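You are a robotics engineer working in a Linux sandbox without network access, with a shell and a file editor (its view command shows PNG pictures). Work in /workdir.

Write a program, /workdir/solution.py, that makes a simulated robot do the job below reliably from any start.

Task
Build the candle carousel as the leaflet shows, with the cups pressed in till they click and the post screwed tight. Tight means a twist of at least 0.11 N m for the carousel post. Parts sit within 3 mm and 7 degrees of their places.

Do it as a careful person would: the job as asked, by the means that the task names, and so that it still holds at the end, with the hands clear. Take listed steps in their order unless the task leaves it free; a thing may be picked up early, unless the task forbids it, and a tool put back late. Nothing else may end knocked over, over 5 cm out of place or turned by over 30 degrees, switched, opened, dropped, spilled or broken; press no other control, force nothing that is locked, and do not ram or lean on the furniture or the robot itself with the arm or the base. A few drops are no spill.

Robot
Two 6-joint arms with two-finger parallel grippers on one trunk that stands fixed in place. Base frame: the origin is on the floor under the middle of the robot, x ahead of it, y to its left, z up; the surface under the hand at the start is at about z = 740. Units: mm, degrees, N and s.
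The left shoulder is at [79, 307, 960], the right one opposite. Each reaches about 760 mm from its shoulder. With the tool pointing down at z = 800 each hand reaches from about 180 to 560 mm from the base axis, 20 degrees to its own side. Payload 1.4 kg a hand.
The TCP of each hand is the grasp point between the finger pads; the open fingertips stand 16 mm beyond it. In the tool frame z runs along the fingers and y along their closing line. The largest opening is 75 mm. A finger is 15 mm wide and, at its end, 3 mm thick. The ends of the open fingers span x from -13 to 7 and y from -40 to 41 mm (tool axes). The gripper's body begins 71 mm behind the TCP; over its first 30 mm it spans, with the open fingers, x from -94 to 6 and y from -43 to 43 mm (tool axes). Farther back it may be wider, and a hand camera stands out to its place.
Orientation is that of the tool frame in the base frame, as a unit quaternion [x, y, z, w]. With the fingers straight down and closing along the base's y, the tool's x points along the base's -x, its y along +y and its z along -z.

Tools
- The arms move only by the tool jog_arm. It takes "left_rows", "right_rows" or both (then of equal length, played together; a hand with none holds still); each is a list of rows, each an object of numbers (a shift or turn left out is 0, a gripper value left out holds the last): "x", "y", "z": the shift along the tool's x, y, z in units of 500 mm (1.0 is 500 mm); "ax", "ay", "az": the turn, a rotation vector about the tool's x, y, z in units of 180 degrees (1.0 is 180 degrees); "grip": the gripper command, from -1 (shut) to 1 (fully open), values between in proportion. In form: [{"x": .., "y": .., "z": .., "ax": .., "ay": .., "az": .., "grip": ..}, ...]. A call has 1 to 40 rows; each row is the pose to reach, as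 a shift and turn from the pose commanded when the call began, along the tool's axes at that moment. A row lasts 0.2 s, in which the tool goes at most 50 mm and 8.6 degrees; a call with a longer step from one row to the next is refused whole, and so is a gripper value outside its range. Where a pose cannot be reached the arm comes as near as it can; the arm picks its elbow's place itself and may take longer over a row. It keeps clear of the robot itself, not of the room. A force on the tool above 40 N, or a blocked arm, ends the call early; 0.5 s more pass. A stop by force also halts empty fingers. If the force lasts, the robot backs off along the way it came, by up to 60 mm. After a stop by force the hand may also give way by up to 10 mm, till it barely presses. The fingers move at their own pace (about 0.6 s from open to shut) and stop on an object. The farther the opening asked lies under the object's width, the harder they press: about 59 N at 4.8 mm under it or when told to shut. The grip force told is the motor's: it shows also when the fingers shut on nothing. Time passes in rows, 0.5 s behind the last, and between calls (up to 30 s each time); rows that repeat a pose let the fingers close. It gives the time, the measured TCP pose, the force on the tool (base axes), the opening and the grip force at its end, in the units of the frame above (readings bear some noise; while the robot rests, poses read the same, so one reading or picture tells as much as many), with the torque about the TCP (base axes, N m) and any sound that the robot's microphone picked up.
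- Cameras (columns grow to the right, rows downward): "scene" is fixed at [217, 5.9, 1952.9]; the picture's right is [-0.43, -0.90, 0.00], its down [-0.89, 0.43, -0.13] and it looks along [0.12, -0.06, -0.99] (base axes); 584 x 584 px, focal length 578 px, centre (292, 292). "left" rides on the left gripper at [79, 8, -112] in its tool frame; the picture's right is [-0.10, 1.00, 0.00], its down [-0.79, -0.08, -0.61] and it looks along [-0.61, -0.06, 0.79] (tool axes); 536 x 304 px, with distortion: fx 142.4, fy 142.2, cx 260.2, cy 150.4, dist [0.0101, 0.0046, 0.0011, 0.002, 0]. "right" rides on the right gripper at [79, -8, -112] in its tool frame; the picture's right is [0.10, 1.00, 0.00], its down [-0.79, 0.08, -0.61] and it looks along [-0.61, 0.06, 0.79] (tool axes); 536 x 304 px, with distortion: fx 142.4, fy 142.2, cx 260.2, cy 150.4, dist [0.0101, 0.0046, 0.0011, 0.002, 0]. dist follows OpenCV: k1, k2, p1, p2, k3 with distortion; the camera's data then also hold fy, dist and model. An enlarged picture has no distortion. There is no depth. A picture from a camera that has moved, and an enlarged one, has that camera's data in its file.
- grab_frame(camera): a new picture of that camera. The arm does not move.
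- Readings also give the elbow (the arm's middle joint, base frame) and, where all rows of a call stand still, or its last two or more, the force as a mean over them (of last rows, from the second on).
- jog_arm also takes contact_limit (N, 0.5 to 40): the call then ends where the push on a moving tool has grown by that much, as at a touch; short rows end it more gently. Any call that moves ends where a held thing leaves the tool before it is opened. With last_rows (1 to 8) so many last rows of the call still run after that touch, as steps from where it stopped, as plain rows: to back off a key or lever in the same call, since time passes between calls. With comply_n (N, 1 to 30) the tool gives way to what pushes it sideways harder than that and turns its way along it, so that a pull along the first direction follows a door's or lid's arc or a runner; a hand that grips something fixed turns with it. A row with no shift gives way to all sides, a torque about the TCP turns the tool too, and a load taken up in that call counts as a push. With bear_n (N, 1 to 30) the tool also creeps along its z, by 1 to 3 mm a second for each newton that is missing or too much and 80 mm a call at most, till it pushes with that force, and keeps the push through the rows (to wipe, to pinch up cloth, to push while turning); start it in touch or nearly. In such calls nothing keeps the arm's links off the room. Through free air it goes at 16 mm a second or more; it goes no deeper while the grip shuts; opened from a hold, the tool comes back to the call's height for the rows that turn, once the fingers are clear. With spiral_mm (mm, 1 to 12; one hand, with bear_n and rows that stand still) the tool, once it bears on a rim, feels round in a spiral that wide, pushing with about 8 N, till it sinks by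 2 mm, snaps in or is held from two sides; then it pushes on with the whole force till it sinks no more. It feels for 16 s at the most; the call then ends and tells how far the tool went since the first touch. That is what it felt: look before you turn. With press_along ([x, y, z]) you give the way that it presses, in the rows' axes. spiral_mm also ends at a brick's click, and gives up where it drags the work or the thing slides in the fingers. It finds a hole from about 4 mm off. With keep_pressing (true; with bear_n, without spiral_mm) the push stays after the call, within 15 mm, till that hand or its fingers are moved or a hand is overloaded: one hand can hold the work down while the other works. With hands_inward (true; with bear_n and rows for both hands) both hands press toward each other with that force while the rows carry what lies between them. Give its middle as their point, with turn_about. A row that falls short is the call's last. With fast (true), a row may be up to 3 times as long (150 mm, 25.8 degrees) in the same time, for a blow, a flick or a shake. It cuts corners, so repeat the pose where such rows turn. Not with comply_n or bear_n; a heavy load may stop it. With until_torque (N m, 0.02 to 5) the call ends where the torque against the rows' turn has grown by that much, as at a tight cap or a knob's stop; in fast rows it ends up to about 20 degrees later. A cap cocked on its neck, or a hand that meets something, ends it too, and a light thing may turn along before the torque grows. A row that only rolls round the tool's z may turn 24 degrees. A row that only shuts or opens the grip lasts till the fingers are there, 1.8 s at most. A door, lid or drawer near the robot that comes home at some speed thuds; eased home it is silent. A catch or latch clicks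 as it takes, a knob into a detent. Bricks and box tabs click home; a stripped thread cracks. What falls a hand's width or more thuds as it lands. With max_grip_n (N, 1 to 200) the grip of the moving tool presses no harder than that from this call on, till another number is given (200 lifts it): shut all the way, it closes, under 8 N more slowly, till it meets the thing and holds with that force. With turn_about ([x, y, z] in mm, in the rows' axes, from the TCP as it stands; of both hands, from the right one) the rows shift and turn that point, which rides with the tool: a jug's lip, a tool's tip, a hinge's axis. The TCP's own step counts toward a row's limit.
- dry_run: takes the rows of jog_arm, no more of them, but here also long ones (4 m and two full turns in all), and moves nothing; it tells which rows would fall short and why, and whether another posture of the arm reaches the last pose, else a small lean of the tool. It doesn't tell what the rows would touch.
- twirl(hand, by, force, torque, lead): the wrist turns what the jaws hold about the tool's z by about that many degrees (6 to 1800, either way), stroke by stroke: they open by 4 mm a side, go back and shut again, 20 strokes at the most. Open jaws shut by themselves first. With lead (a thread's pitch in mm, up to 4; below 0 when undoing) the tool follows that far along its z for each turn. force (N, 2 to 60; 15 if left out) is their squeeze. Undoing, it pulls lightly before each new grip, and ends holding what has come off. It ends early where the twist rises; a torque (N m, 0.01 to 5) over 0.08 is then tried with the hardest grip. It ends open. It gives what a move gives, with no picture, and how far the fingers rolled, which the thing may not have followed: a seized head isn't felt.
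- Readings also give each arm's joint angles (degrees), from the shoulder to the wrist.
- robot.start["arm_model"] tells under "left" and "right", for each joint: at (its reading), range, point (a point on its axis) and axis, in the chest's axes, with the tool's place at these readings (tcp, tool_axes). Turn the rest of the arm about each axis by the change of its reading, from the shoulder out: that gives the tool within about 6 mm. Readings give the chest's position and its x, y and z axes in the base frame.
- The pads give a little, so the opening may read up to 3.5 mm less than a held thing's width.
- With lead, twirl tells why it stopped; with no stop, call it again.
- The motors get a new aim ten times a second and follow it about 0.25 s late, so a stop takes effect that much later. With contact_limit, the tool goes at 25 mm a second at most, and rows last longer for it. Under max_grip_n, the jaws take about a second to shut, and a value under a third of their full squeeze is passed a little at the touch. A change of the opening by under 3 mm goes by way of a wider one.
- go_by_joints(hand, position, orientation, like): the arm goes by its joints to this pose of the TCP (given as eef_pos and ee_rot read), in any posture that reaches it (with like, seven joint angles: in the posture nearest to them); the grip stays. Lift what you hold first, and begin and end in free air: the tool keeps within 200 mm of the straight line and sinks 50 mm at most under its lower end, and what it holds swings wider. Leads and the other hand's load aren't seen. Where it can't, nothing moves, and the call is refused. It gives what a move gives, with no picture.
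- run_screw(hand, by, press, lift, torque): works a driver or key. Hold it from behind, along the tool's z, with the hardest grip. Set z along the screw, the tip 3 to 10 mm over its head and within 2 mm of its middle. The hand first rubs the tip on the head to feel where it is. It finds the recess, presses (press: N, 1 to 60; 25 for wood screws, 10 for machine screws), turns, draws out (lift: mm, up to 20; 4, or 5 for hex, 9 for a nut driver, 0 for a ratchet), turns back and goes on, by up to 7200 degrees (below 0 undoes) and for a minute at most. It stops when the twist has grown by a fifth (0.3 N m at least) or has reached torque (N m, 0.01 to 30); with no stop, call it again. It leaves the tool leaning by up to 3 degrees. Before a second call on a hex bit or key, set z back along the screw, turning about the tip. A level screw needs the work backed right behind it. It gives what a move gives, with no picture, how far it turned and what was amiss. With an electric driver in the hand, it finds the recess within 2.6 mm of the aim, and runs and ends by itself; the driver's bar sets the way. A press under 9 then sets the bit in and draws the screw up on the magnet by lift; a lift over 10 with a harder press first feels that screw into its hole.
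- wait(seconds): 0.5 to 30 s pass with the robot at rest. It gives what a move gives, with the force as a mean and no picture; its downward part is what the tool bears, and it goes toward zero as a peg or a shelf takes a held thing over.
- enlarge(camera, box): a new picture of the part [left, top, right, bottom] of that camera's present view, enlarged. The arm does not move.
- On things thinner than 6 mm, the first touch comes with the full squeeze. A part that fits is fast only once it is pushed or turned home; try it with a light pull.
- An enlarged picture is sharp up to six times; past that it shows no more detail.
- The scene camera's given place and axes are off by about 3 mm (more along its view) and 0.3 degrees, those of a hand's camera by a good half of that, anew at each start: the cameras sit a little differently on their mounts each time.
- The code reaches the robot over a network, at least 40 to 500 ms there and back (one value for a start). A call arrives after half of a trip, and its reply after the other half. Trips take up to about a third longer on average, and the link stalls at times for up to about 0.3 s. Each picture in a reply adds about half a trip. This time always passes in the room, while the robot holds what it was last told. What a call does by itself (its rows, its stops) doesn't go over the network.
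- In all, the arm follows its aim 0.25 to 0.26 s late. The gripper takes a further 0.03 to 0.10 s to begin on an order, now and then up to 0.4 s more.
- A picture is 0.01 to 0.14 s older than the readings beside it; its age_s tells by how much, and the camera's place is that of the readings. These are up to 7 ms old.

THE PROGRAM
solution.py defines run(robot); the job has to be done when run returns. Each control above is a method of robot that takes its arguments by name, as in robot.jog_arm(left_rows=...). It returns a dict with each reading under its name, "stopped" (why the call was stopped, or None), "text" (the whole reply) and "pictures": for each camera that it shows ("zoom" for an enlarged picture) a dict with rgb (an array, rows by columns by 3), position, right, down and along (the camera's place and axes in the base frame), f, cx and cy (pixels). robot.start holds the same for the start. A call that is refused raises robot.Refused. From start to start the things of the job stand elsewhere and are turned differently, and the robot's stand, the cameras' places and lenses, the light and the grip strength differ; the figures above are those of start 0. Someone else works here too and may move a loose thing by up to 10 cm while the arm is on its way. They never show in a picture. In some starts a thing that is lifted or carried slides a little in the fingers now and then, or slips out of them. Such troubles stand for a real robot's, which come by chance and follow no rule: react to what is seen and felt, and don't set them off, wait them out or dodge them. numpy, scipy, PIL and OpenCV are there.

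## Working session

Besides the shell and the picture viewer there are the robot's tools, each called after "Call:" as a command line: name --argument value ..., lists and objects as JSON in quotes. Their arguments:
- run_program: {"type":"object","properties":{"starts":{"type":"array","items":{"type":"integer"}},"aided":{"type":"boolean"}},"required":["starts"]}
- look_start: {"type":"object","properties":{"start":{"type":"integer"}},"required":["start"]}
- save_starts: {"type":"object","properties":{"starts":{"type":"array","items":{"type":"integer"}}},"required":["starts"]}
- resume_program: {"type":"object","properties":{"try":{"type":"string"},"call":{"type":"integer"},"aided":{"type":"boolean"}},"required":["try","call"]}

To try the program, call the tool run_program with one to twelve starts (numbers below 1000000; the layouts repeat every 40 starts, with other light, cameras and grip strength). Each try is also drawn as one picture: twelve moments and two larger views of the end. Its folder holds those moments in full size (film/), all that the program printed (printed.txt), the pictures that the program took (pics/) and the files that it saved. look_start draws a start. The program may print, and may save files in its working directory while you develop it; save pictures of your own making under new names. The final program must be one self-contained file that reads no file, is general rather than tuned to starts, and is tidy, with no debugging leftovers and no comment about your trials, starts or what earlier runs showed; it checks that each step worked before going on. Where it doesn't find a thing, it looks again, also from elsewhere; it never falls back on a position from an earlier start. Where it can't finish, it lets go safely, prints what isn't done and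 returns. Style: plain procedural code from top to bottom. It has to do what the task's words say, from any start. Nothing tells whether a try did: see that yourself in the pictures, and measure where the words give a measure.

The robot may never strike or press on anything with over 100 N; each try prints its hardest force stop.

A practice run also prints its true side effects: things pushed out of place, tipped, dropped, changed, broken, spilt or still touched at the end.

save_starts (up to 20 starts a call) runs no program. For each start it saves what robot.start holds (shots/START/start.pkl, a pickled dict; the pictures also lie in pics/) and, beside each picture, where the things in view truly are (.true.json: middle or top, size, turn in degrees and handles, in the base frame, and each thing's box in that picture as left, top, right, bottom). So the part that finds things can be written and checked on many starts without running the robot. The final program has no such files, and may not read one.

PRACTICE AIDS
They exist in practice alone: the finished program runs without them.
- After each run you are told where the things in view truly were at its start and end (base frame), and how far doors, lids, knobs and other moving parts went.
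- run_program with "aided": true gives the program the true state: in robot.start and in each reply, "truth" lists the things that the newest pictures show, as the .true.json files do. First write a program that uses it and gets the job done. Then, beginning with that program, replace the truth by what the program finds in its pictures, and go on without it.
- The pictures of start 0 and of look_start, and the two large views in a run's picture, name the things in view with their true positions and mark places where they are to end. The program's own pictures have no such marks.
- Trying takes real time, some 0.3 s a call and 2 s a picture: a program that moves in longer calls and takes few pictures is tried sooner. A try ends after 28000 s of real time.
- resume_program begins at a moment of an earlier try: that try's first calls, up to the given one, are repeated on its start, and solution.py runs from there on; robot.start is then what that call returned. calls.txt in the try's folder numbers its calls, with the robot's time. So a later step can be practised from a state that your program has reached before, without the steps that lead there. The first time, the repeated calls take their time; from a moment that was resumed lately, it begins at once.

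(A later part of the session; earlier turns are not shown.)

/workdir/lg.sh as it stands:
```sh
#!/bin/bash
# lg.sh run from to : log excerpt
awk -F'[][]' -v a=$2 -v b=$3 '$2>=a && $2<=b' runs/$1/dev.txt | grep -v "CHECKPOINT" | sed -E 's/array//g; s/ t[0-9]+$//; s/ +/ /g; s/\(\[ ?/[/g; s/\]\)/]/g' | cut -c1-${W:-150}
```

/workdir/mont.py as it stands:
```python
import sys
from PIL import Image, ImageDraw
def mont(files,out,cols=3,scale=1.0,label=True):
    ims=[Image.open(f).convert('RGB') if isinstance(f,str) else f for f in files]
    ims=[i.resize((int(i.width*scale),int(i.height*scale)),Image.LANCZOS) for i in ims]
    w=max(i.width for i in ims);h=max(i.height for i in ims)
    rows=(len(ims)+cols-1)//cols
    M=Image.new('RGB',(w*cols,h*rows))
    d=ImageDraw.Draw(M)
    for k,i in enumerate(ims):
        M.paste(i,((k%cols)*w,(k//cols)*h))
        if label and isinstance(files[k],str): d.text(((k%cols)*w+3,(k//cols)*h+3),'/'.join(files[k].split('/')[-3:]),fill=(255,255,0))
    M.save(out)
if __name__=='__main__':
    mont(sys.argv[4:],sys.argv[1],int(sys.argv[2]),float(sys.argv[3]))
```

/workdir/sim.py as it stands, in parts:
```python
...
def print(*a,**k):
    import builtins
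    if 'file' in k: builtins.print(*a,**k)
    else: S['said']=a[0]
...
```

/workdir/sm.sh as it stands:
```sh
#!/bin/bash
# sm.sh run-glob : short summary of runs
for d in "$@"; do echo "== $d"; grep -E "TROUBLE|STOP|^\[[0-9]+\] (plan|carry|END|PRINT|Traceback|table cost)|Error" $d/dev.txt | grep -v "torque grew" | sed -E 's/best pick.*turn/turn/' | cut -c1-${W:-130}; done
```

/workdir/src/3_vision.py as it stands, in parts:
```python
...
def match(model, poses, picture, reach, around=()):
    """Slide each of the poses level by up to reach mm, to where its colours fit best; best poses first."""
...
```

Call:
run_program --starts '[55,48,50,44,45,56,52,42,46,49]'

```text
start 55: the program ran to its end; ended at 1821 s after 1090 calls; force stops 0; side effects: none; picture: runs/040_start55/film.png
truly, at the start (base frame, mm): carousel base middle [405.0, -68.0, 756.0], turned 7.0 degrees; small red candle middle [325.0, 257.0, 788.0], turned -80.0 degrees; small red candle middle [332.0, 218.0, 788.0], turned -80.0 degrees; small red candle middle [339.0, 179.0, 788.0], turned -80.0 degrees; small red candle middle [347.0, 139.0, 788.0], turned -80.0 degrees; rotor hub middle [209.0, -241.0, 762.0], turned -24.0 degrees; rotor vane middle [227.0, -411.0, 750.0], turned 144.0 degrees; rotor vane middle [509.0, -376.0, 750.0], turned -67.0 degrees; rotor vane middle [364.0, -235.0, 750.0], turned 48.0 degrees; rotor vane middle [343.0, -582.0, 750.0], turned -5.0 degrees; rotor vane middle [251.0, -488.0, 750.0], turned -171.0 degrees; rotor vane middle [500.0, -494.0, 750.0], turned -64.0 degrees; candle cup middle [174.0, 369.0, 754.0], turned 0.0 degrees; candle cup middle [223.0, 285.0, 754.0], turned 85.0 degrees; candle cup middle [241.0, 156.0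, 754.0], turned 77.0 degrees; candle cup middle [190.0, 3.0, 754.0], turned 92.0 degrees
truly, at the end (base frame, mm): carousel base middle [408.0, -67.0, 756.0], turned 8.0 degrees; small red candle middle [457.0, -104.0, 807.0], turned 158.0 degrees; small red candle middle [370.0, -117.0, 807.0], turned 142.0 degrees; small red candle middle [445.0, -17.0, 807.0], turned -37.0 degrees; small red candle middle [358.0, -30.0, 807.0], turned 156.0 degrees; rotor hub middle [407.0, -68.0, 946.0], turned 127.0 degrees; rotor vane middle [368.0, -16.0, 945.0], turned 127.0 degrees; rotor vane middle [343.0, -76.0, 945.0], turned -173.0 degrees; rotor vane middle [382.0, -127.0, 945.0], turned -113.0 degrees; rotor vane middle [447.0, -119.0, 945.0], turned -53.0 degrees; rotor vane middle [472.0, -59.0, 945.0], turned 7.0 degrees; rotor vane middle [432.0, -8.0, 945.0], turned 67.0 degrees; candle cup middle [445.0, -18.0, 768.0], turned 54.0 degrees; candle cup middle [358.0, -30.0, 768.0], turned -103.0 degrees; candle cup middle [457.0, -105.0, 768.0], turned 9.0 degrees; candle cup middle [370.0, -117.0, 768.0], turned 57.0 degrees
The carousel is built.

start 48: the program ran to its end; ended at 2202 s after 1235 calls; force stops 0; side effects: none; picture: runs/040_start48/film.png
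truly, at the start (base frame, mm): carousel base middle [448.0, -1.0, 756.0], turned -89.0 degrees; small red candle middle [488.0, 333.0, 788.0], turned -92.0 degrees; small red candle middle [486.0, 293.0, 788.0], turned -92.0 degrees; small red candle middle [484.0, 253.0, 788.0], turned -92.0 degrees; small red candle middle [482.0, 213.0, 788.0], turned -92.0 degrees; rotor hub middle [269.0, -196.0, 762.0], turned 163.0 degrees; rotor vane middle [352.0, -408.0, 750.0], turned -64.0 degrees; rotor vane middle [440.0, -196.0, 763.0], turned -160.0 degrees; rotor vane middle [563.0, -145.0, 750.0], turned -43.0 degrees; rotor vane middle [539.0, -334.0, 750.0], turned -127.0 degrees; rotor vane middle [551.0, -410.0, 750.0], turned -4.0 degrees; rotor vane middle [280.0, -77.0, 750.0], turned 67.0 degrees; candle cup middle [388.0, 279.0, 754.0], turned -83.0 degrees; candle cup middle [376.0, 140.0, 754.0], turned 111.0 degrees; candle cup middle [429.0, 482.0, 754.0], turned 28.0 degrees; candle cup middle [576.0, 258.0, 754.0], turned 88.0 degrees
truly, at the end (base frame, mm): carousel base middle [300.0, 110.0, 756.0], turned -88.0 degrees; small red candle middle [255.0, 153.0, 807.0], turned -14.0 degrees; small red candle middle [345.0, 68.0, 807.0], turned -163.0 degrees; small red candle middle [258.0, 65.0, 807.0], turned -167.0 degrees; small red candle middle [343.0, 155.0, 807.0], turned -89.0 degrees; rotor hub middle [300.0, 110.0, 946.0], turned -55.0 degrees; rotor vane middle [328.0, 168.0, 945.0], turned 64.0 degrees; rotor vane middle [272.0, 51.0, 945.0], turned -115.0 degrees; rotor vane middle [236.0, 104.0, 944.0], turned -175.0 degrees; rotor vane middle [263.0, 163.0, 944.0], turned 125.0 degrees; rotor vane middle [364.0, 116.0, 946.0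], turned 6.0 degrees; rotor vane middle [337.0, 56.0, 945.0], turned -55.0 degrees; candle cup middle [343.0, 155.0, 768.0], turned -78.0 degrees; candle cup middle [258.0, 64.0, 768.0], turned 41.0 degrees; candle cup middle [255.0, 152.0, 768.0], turned 75.0 degrees; candle cup middle [345.0, 67.0, 768.0], turned -71.0 degrees
The carousel is built.

start 50: the program ran to its end; ended at 2519 s after 1346 calls; force stops 0; side effects: none; picture: runs/040_start50/film.png
truly, at the start (base frame, mm): carousel base middle [515.0, -123.0, 756.0], turned -91.0 degrees; small red candle middle [548.0, 276.0, 788.0], turned -104.0 degrees; small red candle middle [538.0, 237.0, 788.0], turned -104.0 degrees; small red candle middle [529.0, 199.0, 788.0], turned -104.0 degrees; small red candle middle [519.0, 160.0, 788.0], turned -104.0 degrees; rotor hub middle [424.0, -341.0, 762.0], turned 1.0 degrees; rotor vane middle [637.0, 24.0, 750.0], turned -21.0 degrees; rotor vane middle [638.0, -137.0, 750.0], turned 74.0 degrees; rotor vane middle [463.0, -556.0, 750.0], turned -43.0 degrees; rotor vane middle [438.0, -465.0, 750.0], turned -54.0 degrees; rotor vane middle [609.0, -382.0, 750.0], turned -151.0 degrees; rotor vane middle [564.0, -577.0, 750.0], turned -14.0 degrees; candle cup middle [411.0, 62.0, 754.0], turned -93.0 degrees; candle cup middle [359.0, -180.0, 754.0], turned 100.0 degrees; candle cup middle [327.0, 54.0, 754.0], turned 4.0 degrees; candle cup middle [381.0, 276.0, 754.0], turned 131.0 degrees
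truly, at the end (base frame, mm): carousel base middle [444.0, -35.0, 756.0], turned 30.0 degrees; small red candle middle [503.0, -51.0, 807.0], turned 41.0 degrees; small red candle middle [427.0, -94.0, 807.0], turned -165.0 degrees; small red candle middle [384.0, -18.0, 807.0], turned -150.0 degrees; small red candle middle [460.0, 25.0, 807.0], turned -45.0 degrees; rotor hub middle [443.0, -35.0, 946.0], turned 176.0 degrees; rotor vane middle [416.0, 24.0, 944.0], turned 116.0 degrees; rotor vane middle [480.0, 19.0, 945.0], turned 56.0 degrees; rotor vane middle [472.0, -93.0, 945.0], turned -64.0 degrees; rotor vane middle [508.0, -39.0, 945.0], turned -4.0 degrees; rotor vane middle [379.0, -30.0, 944.0], turned 176.0 degrees; rotor vane middle [407.0, -88.0, 945.0], turned -124.0 degrees; candle cup middle [460.0, 25.0, 768.0], turned -16.0 degrees; candle cup middle [384.0, -18.0, 768.0], turned -169.0 degrees; candle cup middle [504.0, -51.0, 768.0], turned -19.0 degrees; candle cup middle [427.0, -94.0, 768.0], turned -75.0 degrees
The carousel is built.

start 44: the program ran to its end; ended at 1887 s after 1035 calls; force stops 0; side effects: none; picture: runs/040_start44/film.png
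truly, at the start (base frame, mm): carousel base middle [407.0, -97.0, 756.0], turned -149.0 degrees; small red candle middle [443.0, 262.0, 788.0], turned -102.0 degrees; small red candle middle [435.0, 223.0, 788.0], turned -102.0 degrees; small red candle middle [427.0, 184.0, 788.0], turned -102.0 degrees; small red candle middle [419.0, 145.0, 788.0], turned -102.0 degrees; rotor hub middle [258.0, -343.0, 762.0], turned -159.0 degrees; rotor vane middle [290.0, -470.0, 750.0], turned -137.0 degrees; rotor vane middle [203.0, -10.0, 750.0], turned 106.0 degrees; rotor vane middle [479.0, -313.0, 750.0], turned 160.0 degrees; rotor vane middle [377.0, -630.0, 750.0], turned -94.0 degrees; rotor vane middle [481.0, -424.0, 750.0], turned 77.0 degrees; rotor vane middle [404.0, -541.0, 770.0], turned -3.0 degrees; candle cup middle [275.0, 188.0, 754.0], turned 147.0 degrees; candle cup middle [523.0, 263.0, 754.0], turned -32.0 degrees; candle cup middle [432.0, 396.0, 754.0], turned -126.0 degrees; candle cup middle [242.0, -214.0, 754.0], turned 119.0 degrees
truly, at the end (base frame, mm): carousel base middle [408.0, -98.0, 756.0], turned -148.0 degrees; small red candle middle [468.0, -111.0, 807.0], turned -87.0 degrees; small red candle middle [394.0, -159.0, 807.0], turned -178.0 degrees; small red candle middle [421.0, -37.0, 807.0], turned -42.0 degrees; small red candle middle [348.0, -85.0, 807.0], turned 153.0 degrees; rotor hub middle [408.0, -98.0, 946.0], turned -135.0 degrees; rotor vane middle [362.0, -143.0, 943.0], turned -135.0 degrees; rotor vane middle [202.0, -40.0, 750.0], turned 113.0 degrees; rotor vane middle [470.0, -115.0, 946.0], turned -15.0 degrees; rotor vane middle [427.0, -572.0, 752.0], turned -165.0 degrees; rotor vane middle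 [424.0, -160.0, 944.0], turned -75.0 degrees; rotor vane middle [345.0, -80.0, 944.0], turned 164.0 degrees; candle cup middle [347.0, -84.0, 768.0], turned 61.0 degrees; candle cup middle [421.0, -37.0, 768.0], turned 15.0 degrees; candle cup middle [468.0, -111.0, 768.0], turned 134.0 degrees; candle cup middle [394.0, -158.0, 768.0], turned 103.0 degrees
Not built in: 2 x vane (no way was found to take the vane to its place).

start 45: the program ran to its end; ended at 2556 s after 1591 calls; force stops 0; side effects: carousel hub on the floor; picture: runs/040_start45/film.png
truly, at the start (base frame, mm): carousel base middle [475.0, -22.0, 756.0], turned 97.0 degrees; small red candle middle [554.0, 312.0, 788.0], turned -105.0 degrees; small red candle middle [544.0, 273.0, 788.0], turned -105.0 degrees; small red candle middle [533.0, 234.0, 788.0], turned -105.0 degrees; small red candle middle [523.0, 196.0, 788.0], turned -105.0 degrees; rotor hub middle [432.0, -245.0, 762.0], turned 88.0 degrees; rotor vane middle [428.0, -368.0, 750.0], turned -57.0 degrees; rotor vane middle [658.0, -44.0, 750.0], turned -53.0 degrees; rotor vane middle [619.0, -243.0, 750.0], turned -127.0 degrees; rotor vane middle [552.0, -375.0, 770.0], turned 0.0 degrees; rotor vane middle [435.0, -451.0, 750.0], turned 141.0 degrees; rotor vane middle [586.0, -526.0, 750.0], turned -111.0 degrees; candle cup middle [630.0, 309.0, 754.0], turned 133.0 degrees; candle cup middle [423.0, 365.0, 754.0], turned 5.0 degrees; candle cup middle [590.0, 386.0, 754.0], turned 32.0 degrees; candle cup middle [333.0, 98.0, 754.0], turned -122.0 degrees
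truly, at the end (base frame, mm): carousel base middle [368.0, -54.0, 756.0], turned -152.0 degrees; small red candle middle [428.0, -73.0, 807.0], turned -137.0 degrees; small red candle middle [350.0, -113.0, 808.0], turned -165.0 degrees; small red candle middle [309.0, -35.0, 807.0], turned -136.0 degrees; small red candle middle [387.0, 6.0, 807.0], turned -48.0 degrees; rotor hub middle [-85.0, -406.0, 22.0], turned 149.0 degrees; rotor vane middle [428.0, -368.0, 750.0], turned -57.0 degrees; rotor vane middle [335.0, -422.0, 750.0], turned -95.0 degrees; rotor vane middle [619.0, -243.0, 750.0], turned -127.0 degrees; rotor vane middle [552.0, -375.0, 770.0], turned 0.0 degrees; rotor vane middle [435.0, -451.0, 750.0], turned 141.0 degrees; rotor vane middle [586.0, -526.0, 750.0], turned -111.0 degrees; candle cup middle [309.0, -35.0, 768.0], turned 114.0 degrees; candle cup middle [427.0, -72.0, 768.0], turned -33.0 degrees; candle cup middle [350.0, -113.0, 769.0], turned 118.0 degrees; candle cup middle [387.0, 5.0, 768.0], turned -82.0 degrees
Not built in: 1 x hub, 6 x vane (a hub was not found).

start 56: the program ran to its end; ended at 929 s after 454 calls; force stops 0; side effects: none; picture: runs/040_start56/film.png
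truly, at the start (base frame, mm): carousel base middle [358.0, 5.0, 756.0], turned 91.0 degrees; small red candle middle [427.0, 338.0, 788.0], turned -88.0 degrees; small red candle middle [429.0, 298.0, 788.0], turned -88.0 degrees; small red candle middle [430.0, 258.0, 788.0], turned -88.0 degrees; small red candle middle [431.0, 218.0, 788.0], turned -88.0 degrees; rotor hub middle [230.0, -296.0, 762.0], turned -93.0 degrees; rotor vane middle [253.0, -398.0, 750.0], turned -17.0 degrees; rotor vane middle [353.0, -555.0, 750.0], turned -153.0 degrees; rotor vane middle [408.0, -399.0, 750.0], turned -121.0 degrees; rotor vane middle [489.0, -394.0, 750.0], turned 48.0 degrees; rotor vane middle [509.0, -319.0, 750.0], turned -29.0 degrees; rotor vane middle [379.0, -466.0, 770.0], turned -4.0 degrees; candle cup middle [274.0, 242.0, 754.0], turned 135.0 degrees; candle cup middle [490.0, 78.0, 754.0], turned 32.0 degrees; candle cup middle [188.0, 193.0, 754.0], turned -176.0 degrees; candle cup middle [251.0, -155.0, 754.0], turned 53.0 degrees
truly, at the end (base frame, mm): carousel base middle [358.0, 0.0, 756.0], turned 91.0 degrees; small red candle middle [427.0, 338.0, 788.0], turned -88.0 degrees; small red candle middle [429.0, 298.0, 788.0], turned -88.0 degrees; small red candle middle [430.0, 258.0, 788.0], turned -88.0 degrees; small red candle middle [432.0, 218.0, 788.0], turned -88.0 degrees; rotor hub middle [230.0, -296.0, 762.0], turned -93.0 degrees; rotor vane middle [253.0, -398.0, 750.0], turned -17.0 degrees; rotor vane middle [353.0, -555.0, 750.0], turned -153.0 degrees; rotor vane middle [408.0, -399.0, 750.0], turned -121.0 degrees; rotor vane middle [489.0, -394.0, 750.0], turned 48.0 degrees; rotor vane middle [509.0, -319.0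, 750.0], turned -29.0 degrees; rotor vane middle [379.0, -466.0, 770.0], turned -4.0 degrees; candle cup middle [378.0, 134.0, 755.0], turned 137.0 degrees; candle cup middle [316.0, -45.0, 768.0], turned 60.0 degrees; candle cup middle [188.0, 193.0, 754.0], turned -175.0 degrees; candle cup middle [403.0, -43.0, 768.0], turned 10.0 degrees
Not built in: 2 x cup, 4 x candle, 1 x hub, 6 x vane (the fingers missed the cup).

start 52: the program ran to its end; ended at 1877 s after 1033 calls; force stops 0; side effects: none; picture: runs/040_start52/film.png
truly, at the start (base frame, mm): carousel base middle [389.0, 17.0, 756.0], turned -172.0 degrees; small red candle middle [510.0, 360.0, 788.0], turned -90.0 degrees; small red candle middle [510.0, 320.0, 788.0], turned -90.0 degrees; small red candle middle [510.0, 280.0, 788.0], turned -90.0 degrees; small red candle middle [510.0, 240.0, 788.0], turned -90.0 degrees; rotor hub middle [363.0, -231.0, 762.0], turned -165.0 degrees; rotor vane middle [607.0, -44.0, 750.0], turned 38.0 degrees; rotor vane middle [393.0, -458.0, 750.0], turned -90.0 degrees; rotor vane middle [569.0, -166.0, 750.0], turned 82.0 degrees; rotor vane middle [508.0, -306.0, 753.0], turned 101.0 degrees; rotor vane middle [607.0, -270.0, 750.0], turned -9.0 degrees; rotor vane middle [530.0, -423.0, 750.0], turned 102.0 degrees; candle cup middle [545.0, 86.0, 754.0], turned 109.0 degrees; candle cup middle [591.0, 395.0, 754.0], turned -97.0 degrees; candle cup middle [387.0, 367.0, 754.0], turned 92.0 degrees; candle cup middle [669.0, 260.0, 754.0], turned 59.0 degrees
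truly, at the end (base frame, mm): carousel base middle [332.0, -4.0, 756.0], turned 176.0 degrees; small red candle middle [292.0, 43.0, 807.0], turned -123.0 degrees; small red candle middle [373.0, -51.0, 807.0], turned -169.0 degrees; small red candle middle [379.0, 37.0, 807.0], turned -49.0 degrees; rotor hub middle [333.0, -4.0, 946.0], turned -160.0 degrees; rotor vane middle [322.0, -68.0, 945.0], turned -100.0 degrees; rotor vane middle [272.0, -27.0, 945.0], turned -160.0 degrees; rotor vane middle [283.0, 37.0, 945.0], turned 140.0 degrees; rotor vane middle [344.0, 60.0, 945.0], turned 80.0 degrees; rotor vane middle [383.0, -45.0, 945.0], turned -39.0 degrees; candle cup middle [379.0, 37.0, 768.0], turned -102.0 degrees; candle cup middle [373.0, -51.0, 768.0], turned 4.0 degrees; candle cup middle [286.0, -44.0, 768.0], turned -4.0 degrees; carousel post middle [332.0, -4.0, 859.0], turned -114.0 degrees; vane rack middle [471.0, -300.0, 753.0], turned -90.0 degrees; candle rack middle [510.0, 270.0, 754.0], turned -90.0 degrees
The carousel is built.

start 42: the program ran to its end; ended at 2024 s after 1121 calls; force stops 0; side effects: none; picture: runs/040_start42/film.png
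truly, at the start (base frame, mm): carousel base middle [533.0, -10.0, 756.0], turned 138.0 degrees; small red candle middle [570.0, 358.0, 788.0], turned -88.0 degrees; small red candle middle [571.0, 318.0, 788.0], turned -88.0 degrees; small red candle middle [572.0, 278.0, 788.0], turned -88.0 degrees; small red candle middle [574.0, 238.0, 788.0], turned -88.0 degrees; rotor hub middle [382.0, -216.0, 762.0], turned -94.0 degrees; rotor vane middle [612.0, -206.0, 750.0], turned 78.0 degrees; rotor vane middle [590.0, -409.0, 750.0], turned 87.0 degrees; rotor vane middle [362.0, -114.0, 750.0], turned -98.0 degrees; rotor vane middle [572.0, -328.0, 770.0], turned 6.0 degrees; rotor vane middle [427.0, -419.0, 750.0], turned 139.0 degrees; rotor vane middle [468.0, -305.0, 750.0], turned 76.0 degrees; candle cup middle [370.0, 196.0, 754.0], turned 149.0 degrees; candle cup middle [336.0, 302.0, 754.0], turned -107.0 degrees; candle cup middle [483.0, 331.0, 754.0], turned 146.0 degrees; candle cup middle [342.0, 407.0, 754.0], turned -126.0 degrees
truly, at the end (base frame, mm): carousel base middle [372.0, 54.0, 756.0], turned 3.0 degrees; small red candle middle [418.0, 12.0, 807.0], turned 179.0 degrees; small red candle middle [413.0, 100.0, 807.0], turned 50.0 degrees; small red candle middle [326.0, 95.0, 807.0], turned 94.0 degrees; rotor hub middle [372.0, 54.0, 946.0], turned 77.0 degrees; rotor vane middle [310.0, 34.0, 945.0], turned -163.0 degrees; rotor vane middle [420.0, 10.0, 944.0], turned -43.0 degrees; rotor vane middle [358.0, -9.0, 945.0], turned -103.0 degrees; rotor vane middle [387.0, 117.0, 945.0], turned 77.0 degrees; rotor vane middle [434.0, 73.0, 945.0], turned 17.0 degrees; rotor vane middle [325.0, 98.0, 945.0], turned 137.0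 degrees; candle cup middle [413.0, 100.0, 768.0], turned 152.0 degrees; candle cup middle [331.0, 7.0, 768.0], turned -177.0 degrees; candle cup middle [418.0, 13.0, 768.0], turned 19.0 degrees; candle cup middle [326.0, 95.0, 768.0], turned -91.0 degrees; carousel post middle [372.0, 54.0, 859.0], turned 35.0 degrees
The carousel is built.

start 46: the program ran to its end; ended at 1805 s after 940 calls; force stops 0; side effects: none; picture: runs/040_start46/film.png
truly, at the start (base frame, mm): carousel base middle [405.0, -140.0, 756.0], turned -51.0 degrees; small red candle middle [554.0, 213.0, 788.0], turned -91.0 degrees; small red candle middle [553.0, 173.0, 788.0], turned -91.0 degrees; small red candle middle [552.0, 133.0, 788.0], turned -91.0 degrees; small red candle middle [551.0, 93.0, 788.0], turned -91.0 degrees; rotor hub middle [336.0, -355.0, 762.0], turned -89.0 degrees; rotor vane middle [452.0, -325.0, 770.0], turned 0.0 degrees; rotor vane middle [522.0, -398.0, 750.0], turned 40.0 degrees; rotor vane middle [525.0, -488.0, 750.0], turned 144.0 degrees; rotor vane middle [343.0, -580.0, 750.0], turned 122.0 degrees; rotor vane middle [274.0, -463.0, 750.0], turned -9.0 degrees; rotor vane middle [500.0, -629.0, 750.0], turned -3.0 degrees; candle cup middle [253.0, 279.0, 754.0], turned 117.0 degrees; candle cup middle [443.0, 265.0, 754.0], turned -100.0 degrees; candle cup middle [382.0, 289.0, 754.0], turned -165.0 degrees; candle cup middle [240.0, 42.0, 754.0], turned -89.0 degrees
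truly, at the end (base frame, mm): carousel base middle [341.0, -35.0, 756.0], turned -35.0 degrees; small red candle middle [351.0, -96.0, 807.0], turned 24.0 degrees; small red candle middle [402.0, -24.0, 807.0], turned 83.0 degrees; small red candle middle [279.0, -45.0, 807.0], turned -68.0 degrees; rotor hub middle [340.0, -35.0, 946.0], turned 0.0 degrees; rotor vane middle [308.0, 21.0, 944.0], turned 120.0 degrees; rotor vane middle [373.0, 21.0, 945.0], turned 60.0 degrees; rotor vane middle [373.0, -91.0, 945.0], turned -60.0 degrees; rotor vane middle [308.0, -91.0, 944.0], turned -120.0 degrees; rotor vane middle [405.0, -35.0, 946.0], turned 0.0 degrees; rotor vane middle [276.0, -36.0, 945.0], turned -178.0 degrees; candle cup middle [330.0, 26.0, 768.0], turned 139.0 degrees; candle cup middle [279.0, -45.0, 768.0], turned 149.0 degrees; candle cup middle [351.0, -96.0, 768.0], turned 163.0 degrees; candle cup middle [402.0, -24.0, 768.0], turned -112.0 degrees; carousel post middle [341.0, -35.0, 859.0], turned 113.0 degrees
The carousel is built.

start 49: the program ran to its end; ended at 1172 s after 425 calls; force stops 0; side effects: none; picture: runs/040_start49/film.png
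truly, at the start (base frame, mm): carousel base middle [411.0, -81.0, 756.0], turned -111.0 degrees; small red candle middle [423.0, 278.0, 788.0], turned -99.0 degrees; small red candle middle [417.0, 238.0, 788.0], turned -99.0 degrees; small red candle middle [411.0, 198.0, 788.0], turned -99.0 degrees; small red candle middle [405.0, 159.0, 788.0], turned -99.0 degrees; rotor hub middle [233.0, -299.0, 762.0], turned -100.0 degrees; rotor vane middle [371.0, -232.0, 750.0], turned -23.0 degrees; rotor vane middle [295.0, -431.0, 750.0], turned -104.0 degrees; rotor vane middle [528.0, -480.0, 750.0], turned 12.0 degrees; rotor vane middle [362.0, -496.0, 750.0], turned 101.0 degrees; rotor vane middle [518.0, -589.0, 750.0], turned -154.0 degrees; rotor vane middle [552.0, -259.0, 750.0], turned 74.0 degrees; candle cup middle [590.0, 232.0, 754.0], turned 93.0 degrees; candle cup middle [500.0, 151.0, 754.0], turned 97.0 degrees; candle cup middle [220.0, -135.0, 754.0], turned -94.0 degrees; candle cup middle [508.0, 79.0, 754.0], turned 145.0 degrees
truly, at the end (base frame, mm): carousel base middle [359.0, -309.0, 772.0], turned 13.0 degrees; small red candle middle [417.0, 238.0, 788.0], turned -99.0 degrees; small red candle middle [411.0, 198.0, 788.0], turned -99.0 degrees; small red candle middle [405.0, 159.0, 788.0], turned -99.0 degrees; rotor hub middle [204.0, -296.0, 762.0], turned -94.0 degrees; rotor vane middle [370.0, -225.0, 749.0], turned -19.0 degrees; rotor vane middle [380.0, -614.0, 751.0], turned 30.0 degrees; rotor vane middle [528.0, -480.0, 750.0], turned 12.0 degrees; rotor vane middle [360.0, -531.0, 750.0], turned 125.0 degrees; rotor vane middle [518.0, -589.0, 750.0], turned -154.0 degrees; rotor vane middle [552.0, -259.0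, 750.0], turned 74.0 degrees; candle cup middle [590.0, 232.0, 754.0], turned 93.0 degrees; candle cup middle [500.0, 151.0, 754.0], turned 97.0 degrees; candle cup middle [220.0, -135.0, 754.0], turned -94.0 degrees; candle cup middle [241.0, 20.0, 754.0], turned -105.0 degrees; carousel post middle [339.0, -309.0, 873.0], turned -2.0 degrees
Not built in: 4 x cup, 4 x candle, 1 x hub, 6 x vane (the base is not where it was seen).
```

```bash
cd /workdir; W=150 ./sm.sh runs/040_start49 runs/040_start56
```

```text
== runs/040_start49
[71] carry right [413.86 -79.82] [380. -40.] 180.0
[95] plan post left 7 pick 7 onward 7 finish 7 turn 0.0 tilts 20 20
[272] plan cup left 6 pick 1 onward 6 finish 6 turn 0.0 tilts 10 10
[294] TROUBLE forced drop of cup at [442.  -9. 781.] tilt 0
[294] TROUBLE the left arm was stopped: the held thing left the tool 
[300] plan cup right 5 pick 9 onward 4 finish 4 turn 0.0 tilts 1 0
[317] TROUBLE the base is not where it was seen 
[355] TROUBLE the base is not where it was seen 
[365] TROUBLE the base is not where it was seen 
[375] TROUBLE the base is not where it was seen 
[385] TROUBLE the base is not where it was seen 
[395] TROUBLE the base is not where it was seen 
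[405] TROUBLE the base is not where it was seen 
[415] TROUBLE the base is not where it was seen 
[425] PRINT Not built in: 4 x cup, 4 x candle, 1 x hub, 6 x vane (the base is not where it was seen).
[425] END real 1855 s cpu 176 s rss 259
== runs/040_start56
[65] plan post left 6 pick 1 onward 3 finish 3 turn 0.0 tilts 9 10
[214] plan cup left 5 pick 2 onward 4 finish 4 turn 0.0 tilts 1 0
[276] plan cup right 5 pick 1 onward 4 finish 4 turn 0.0 tilts 0 0
[312] plan cup left 5 pick 0 onward 4 finish 4 turn 0.0 tilts 1 0
[325] TROUBLE forced drop of cup at [403.  68. 810.] tilt 2
[325] TROUBLE the left arm was stopped: the held thing left the tool 
[338] plan cup left 23 pick 5 onward 112 finish inf turn 0 tilts 6 130
[348] TROUBLE the fingers missed the cup 
[353] plan cup left 24 pick 13 onward 136 finish inf turn 0 tilts 29 150
[361] TROUBLE the fingers missed the cup 
[366] plan cup left 24 pick 21 onward 136 finish inf turn 0 tilts 30 150
[374] TROUBLE the fingers missed the cup 
[381] plan cup left 23 pick 6 onward 112 finish inf turn 0 tilts 12 130
[391] TROUBLE the fingers missed the cup 
[398] plan cup left 23 pick 14 onward 112 finish inf turn 0 tilts 12 130
[407] TROUBLE the fingers missed the cup 
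[412] plan cup left 24 pick 24 onward 136 finish inf turn 0 tilts 30 150
[420] TROUBLE the fingers missed the cup 
[425] plan cup left 24 pick 31 onward 136 finish inf turn 0 tilts 30 150
[433] TROUBLE the fingers missed the cup 
[440] plan cup left 24 pick 6 onward 136 finish inf turn 0 tilts 15 150
[450] TROUBLE the fingers missed the cup 
[454] PRINT Not built in: 2 x cup, 4 x candle, 1 x hub, 6 x vane (the fingers missed the cup).
[454] END real 1378 s cpu 145 s rss 435
```

View /workdir/runs/040_start49/film.png

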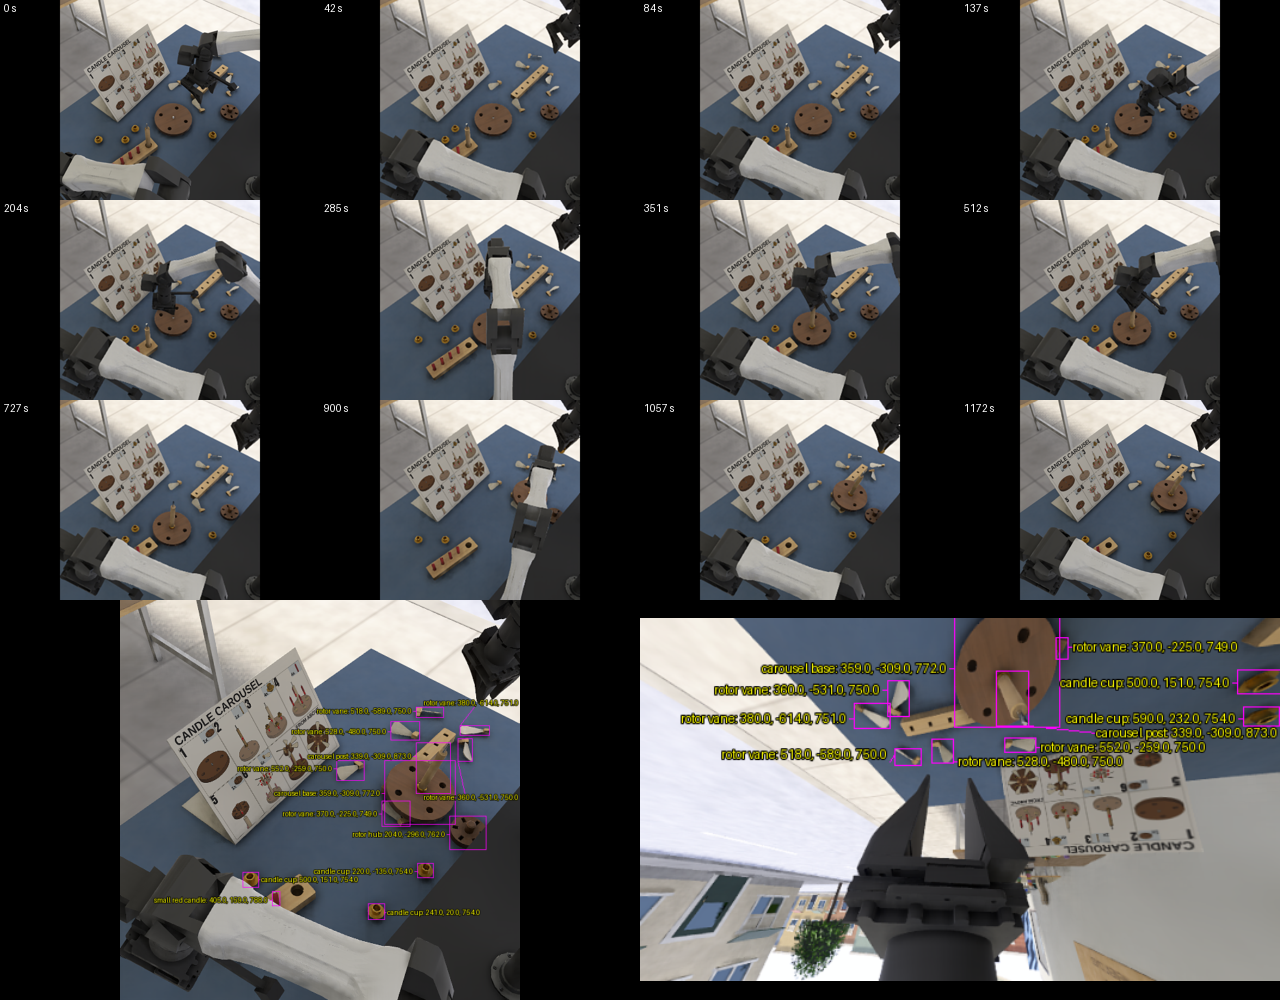

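```bash
cd /workdir && W=170 ./lg.sh 040_start49 268 356
```

```text
[268] see post q 0.94 at [386.4 -36.9 760.3] [-123.3 0.9 0.3] d [-0.6 -0.6 0.1] rot 1.4
[268] stroke stopped lag 2.9 slip 1.1 height 0.3
[272] recognise cup pic 272 [509. 84. 753.] q 0.74 ([509. , 82.8, 751.4], [-1., -0., -0.])
[272] plan cup left 6 pick 1 onward 6 finish 6 best pick 1 best finish 4 turn 0.0 tilts 10 10
[275] see cup q 0.87 at [509.6 84.2 749.7] [-0.9 -0.1 -0.1] d [0.6 1.4 0.3] rot 0.2
[279] see cup q 0.88 at [508.4 83.4 749.4] [-0.9 -0.1 -0.1] d [-1.1 -0.8 -0.3] rot 0.0
[285] load cup q 0.91 first 0.91 change [-0.8 0.1 -1.9 -0. -1.6 -0. ] w 19.9
[285] seat costs [inf 12. inf 11.]
[287] load cup q 0.92 first 0.92 change [ 0.2 0. -0.3 0. 0. 0. ] w 19.9
[288] see base q 0.89 at [383.7 -35.6 759.4] [115.6 0.1 0.1] d [-2.6 1.2 -0.7] rot 0.3
[290] see base q 0.89 at [385.1 -33.9 759.2] [115.8 0. 0.1] d [ 1.4 1.7 -0.2] rot 0.2
[292] see base q 0.94 at [385. -34.2 759.4] [115.8 0. 0.1] d [-0. -0.3 0.2] rot 0.0
[294] TEXT jog_arm heard: snap
[294] TROUBLE forced drop of cup at [442. -9. 781.] tilt 0
[294] TROUBLE the left arm was stopped: the held thing left the tool 
[299] recognise cup pic 299 [442. -9. 754.] q 0.72 ([439.9, -9.1, 766.4], [10., -0., -1.])
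[300] see base q 0.95 at [384.2 -36.3 759.2] [115.5 -0. 0.1] d [-0.8 -2. -0.2] rot 0.3
[300] plan cup right 5 pick 9 onward 4 finish 4 best pick 9 best finish 4 turn 0.0 tilts 1 0
[304] see cup q 0.70 at [439.4 -10. 766.1] [10.6 -0.1 -0.1] d [-0.5 -0.9 1.7] rot 0.5
[307] see cup q 0.70 at [438.7 -9.4 766.2] [10.6 -0.1 -0. ] d [-0.7 0.6 0.1] rot 0.1
[313] load cup q 0.75 first 0.75 change [-1.9 -0. -2.2 -0.5 -1.8 0. ] w 19.6
[313] seat costs [12. 17. 15. 17.]
[315] load cup q 0.75 first 0.75 change [ 0. -0. 0. 0. -0.1 0. ] w 19.6
[316] see base q 0.09 at [387.4 -36. 758.7] [113.5 -0. 0. ] d [ 3.2 0.3 -0.6] rot 2.1
[317] see base q 0.16 at [364.5 -21. 759.9] [117.6 -0. -0. ] d [-19.7 15.2 0.6] rot 2.1
[317] TROUBLE the base is not where it was seen 
[322] recognise base pic 322 [384. -36. 755.] q 0.03 ([386.7, -3.2, 756. ], [83., 2., -2.])
[324] recognise base pic 324 [384. -36. 755.] q 0.01 ([383.7, -64.5, 758.3], [100., 0., -0.])
[326] recognise base pic 326 [384. -36. 755.] q 0.06 ([406.8, 102.1, 754.7], [93., 1., 5.])
[328] recognise base pic 328 [384. -36. 755.] q 0.06 ([381.4, 106.6, 759.2], [100., -1., 0.])
[339] TEXT jog_arm heard: pop, thud
[347] recognise base pic 340 [ 334. -320. 760.] q 0.75 ([361.1, -310. , 773.2], [59., -8., -10.])
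[347] recognise base pic 343 [ 344. -305. 760.] q 0.79 ([358.9, -310.2, 771. ], [58., -6., -9.])
[347] recognise base pic 344 [ 342. -301. 760.] q 0.83 ([358.6, -310. , 770.8], [58., -6., -9.])
[347] recognise base pic 341 [ 329. -285. 760.] q 0.78 ([361.1, -309.8, 773.6], [59., -4., -8.])
[350] recognise base pic 350 [ 359. -310. 771.] q 0.77 ([363.2, -310.8, 775.1], [59., -6., -10.])
[350] seat costs [16. 19. 13. 19.]
[353] load cup q 0.70 first 0.52 change [ -1. 0. 1.8 0.1 -12.2 -0.1] w 19.6
[354] see base q 0.35 at [ 363.1 -307.3 775.2] [57.7 -0. -0. ] d [ 0.6 3.5 -3.6] rot 1.0
[355] see base q 0.35 at [ 362.9 -306.9 775. ] [57.2 -0. -0. ] d [ 0.5 3.9 -3.8] rot 1.5
[355] TROUBLE the base is not where it was seen 
```

```bash
cd /workdir && python - <<'EOF'
import glob,re
for f in sorted(glob.glob('runs/03[1-9]_start*/dev.txt')+glob.glob('runs/04*_start*/dev.txt')):
    L=open(f).read().split('\n');last=None;ctx=[]
    for i,l in enumerate(L):
        m=re.match(r'\[(\d+)\] (plan|carry) (\w+)',l)
        if m: last=(int(m[1]),m[3]);ctx=[]
        m=re.match(r'\[(\d+)\] (load|seat costs|see|pushed)',l)
        if m: ctx.append(m[2][:4]+m[1])
        if ('STOP' in l and 'left the tool' in l) or 'has slipped' in l:
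            print(f.split('/')[1],last,l[:110],ctx[2:])
EOF
```

```text
034_start0 (323, 'cup') [337] STOP jog_arm stopped in row 1 (left hand): the held thing left the tool; the commanded pose is now the m ['load335']
034_start15 (964, 'vane') [976] STOP jog_arm stopped in row 8 (right hand): the held thing left the tool; the commanded pose is now the  ['load975', 'seat975']
034_start5 (297, 'cup') [309] STOP jog_arm stopped in row 12 (left hand): the held thing left the tool; the commanded pose is now the  ['load308', 'seat308']
034_start8 (894, 'vane') [903] STOP jog_arm stopped in row 6 (right hand): the held thing left the tool; the commanded pose is now the  []
036_start14 (389, 'cup') [397] STOP jog_arm stopped in row 2 (left hand): the held thing left the tool; the commanded pose is now the m []
036_start17 (268, 'cup') [281] STOP jog_arm stopped in row 9 (left hand): the held thing left the tool; the commanded pose is now the m ['load280', 'seat280']
036_start8 (98, 'post') [231] STOP jog_arm stopped in row 28 (left hand): the held thing left the tool; the commanded pose is now the  ['load111', 'seat111', 'load113', 'see114', 'see116', 'see118', 'load120', 'see121', 'see124', 'push124', 'see130', 'see133', 'see144', 'see145', 'see148', 'see159', 'see160', 'see163', 'see173', 'see174', 'see177', 'see187', 'see188', 'see191', 'see200', 'see201', 'see204', 'see210', 'see211', 'see213', 'see222', 'see223', 'see226']
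036_start8 (353, 'cup') [366] STOP jog_arm stopped in row 18 (left hand): the held thing left the tool; the commanded pose is now the  ['load365', 'seat365']
040_start44 (310, 'cup') [321] STOP jog_arm stopped in row 3 (left hand): the held thing left the tool; the commanded pose is now the m []
040_start45 (309, 'cup') [320] STOP jog_arm stopped in row 18 (left hand): the held thing left the tool; the commanded pose is now the  ['load319', 'seat319']
```

```bash
cd /workdir && W=170 ./lg.sh 040_start56 325 375; ls runs/040_start56/ov | awk -F_ '$1>=329 && $1<=360 && /png/' | tr '\n' ' '; python mont.py /tmp/m.png 3 0.9 $(ls runs/040_start56/ov/03{3,4,5}*.png | head -12)
```

```text
[325] TROUBLE forced drop of cup at [403. 68. 810.] tilt 2
[325] TROUBLE the left arm was stopped: the held thing left the tool 
[328] recognise cup pic 328 [402. 68. 754.] q 0.11 ([414.3, 37.6, 754.3], [-53., 46., 2.])
[331] recognise cup pic 331 [402. 68. 754.] q 0.05 ([402.1, 48. , 775. ], [-84., 62., -179.])
[334] recognise cup pic 334 [402. 68. 754.] q 0.70 ([379.5, 134.2, 753.5], [119., 47., 180.])
[336] recognise cup pic 336 [379. 134. 753.] q 0.79 ([382.7, 134.8, 748.9], [121., 44., -180.])
[337] see base q 0.89 at [364.2 1.2 758.5] [47.3 0.2 0.1] d [ 2.5 -0.7 -1.3] rot 0.6
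[338] see candlerack q 0.79 at [431. 251.1 736.5] [-86.8 -0.1 -0.1] d [ 0.7 -9.3 -1.1] rot 1.1
[338] plan cup left 23 pick 5 onward 112 finish inf best pick 5 best finish 4 turn 0 tilts 6 130
[341] see cup q 0.88 at [379.2 136. 751.1] [ 121. 44.7 -179.7] d [-2.8 0. 0.8] rot 0.3
[344] see cup q 0.85 at [379.4 135.2 750.8] [ 121.1 45. -179.5] d [ 0.1 -0.8 -0.4] rot 0.2
[348] TROUBLE the fingers missed the cup 
[353] recognise cup pic 353 [183. 198. 757.] q 0.81 ([186.3, 192.8, 749.8], [180., 1., -179.])
[353] plan cup left 24 pick 13 onward 136 finish inf best pick 13 best finish 4 turn 0 tilts 29 150
[356] see cup q 0.85 at [185.6 193. 750.5] [ 179.5 -0.3 -179.5] d [-0.7 0.3 -1.3] rot 0.9
[359] see cup q 0.83 at [185.7 193. 749.7] [ 179.6 -0.3 -179.3] d [ 0.1 -0. -0.8] rot 0.3
[361] TROUBLE the fingers missed the cup 
[366] recognise cup pic 366 [186. 193. 748.] q 0.89 ([186.1, 192.6, 749.1], [179., -0., -180.])
[366] plan cup left 24 pick 21 onward 136 finish inf best pick 21 best finish 4 turn 0 tilts 30 150
[369] see cup q 0.86 at [185.3 192. 750.1] [ 179.5 -0.4 -179.2] d [-0.8 -0.6 -1. ] rot 0.7
[372] see cup q 0.84 at [186. 192.3 750.1] [ 179.6 -0.2 -179. ] d [ 0.7 0.3 -0.1] rot 0.3
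[374] TROUBLE the fingers missed the cup 
0331_143_cup.png 0334_144_cup.png 0336_145_cup.png 0337_146_base.png 0338_147_candlerack.png 0341_148_cup.png 0344_149_cup.png 0353_150_cup.png 0356_151_cup.png 0359_152_cup.png 
```

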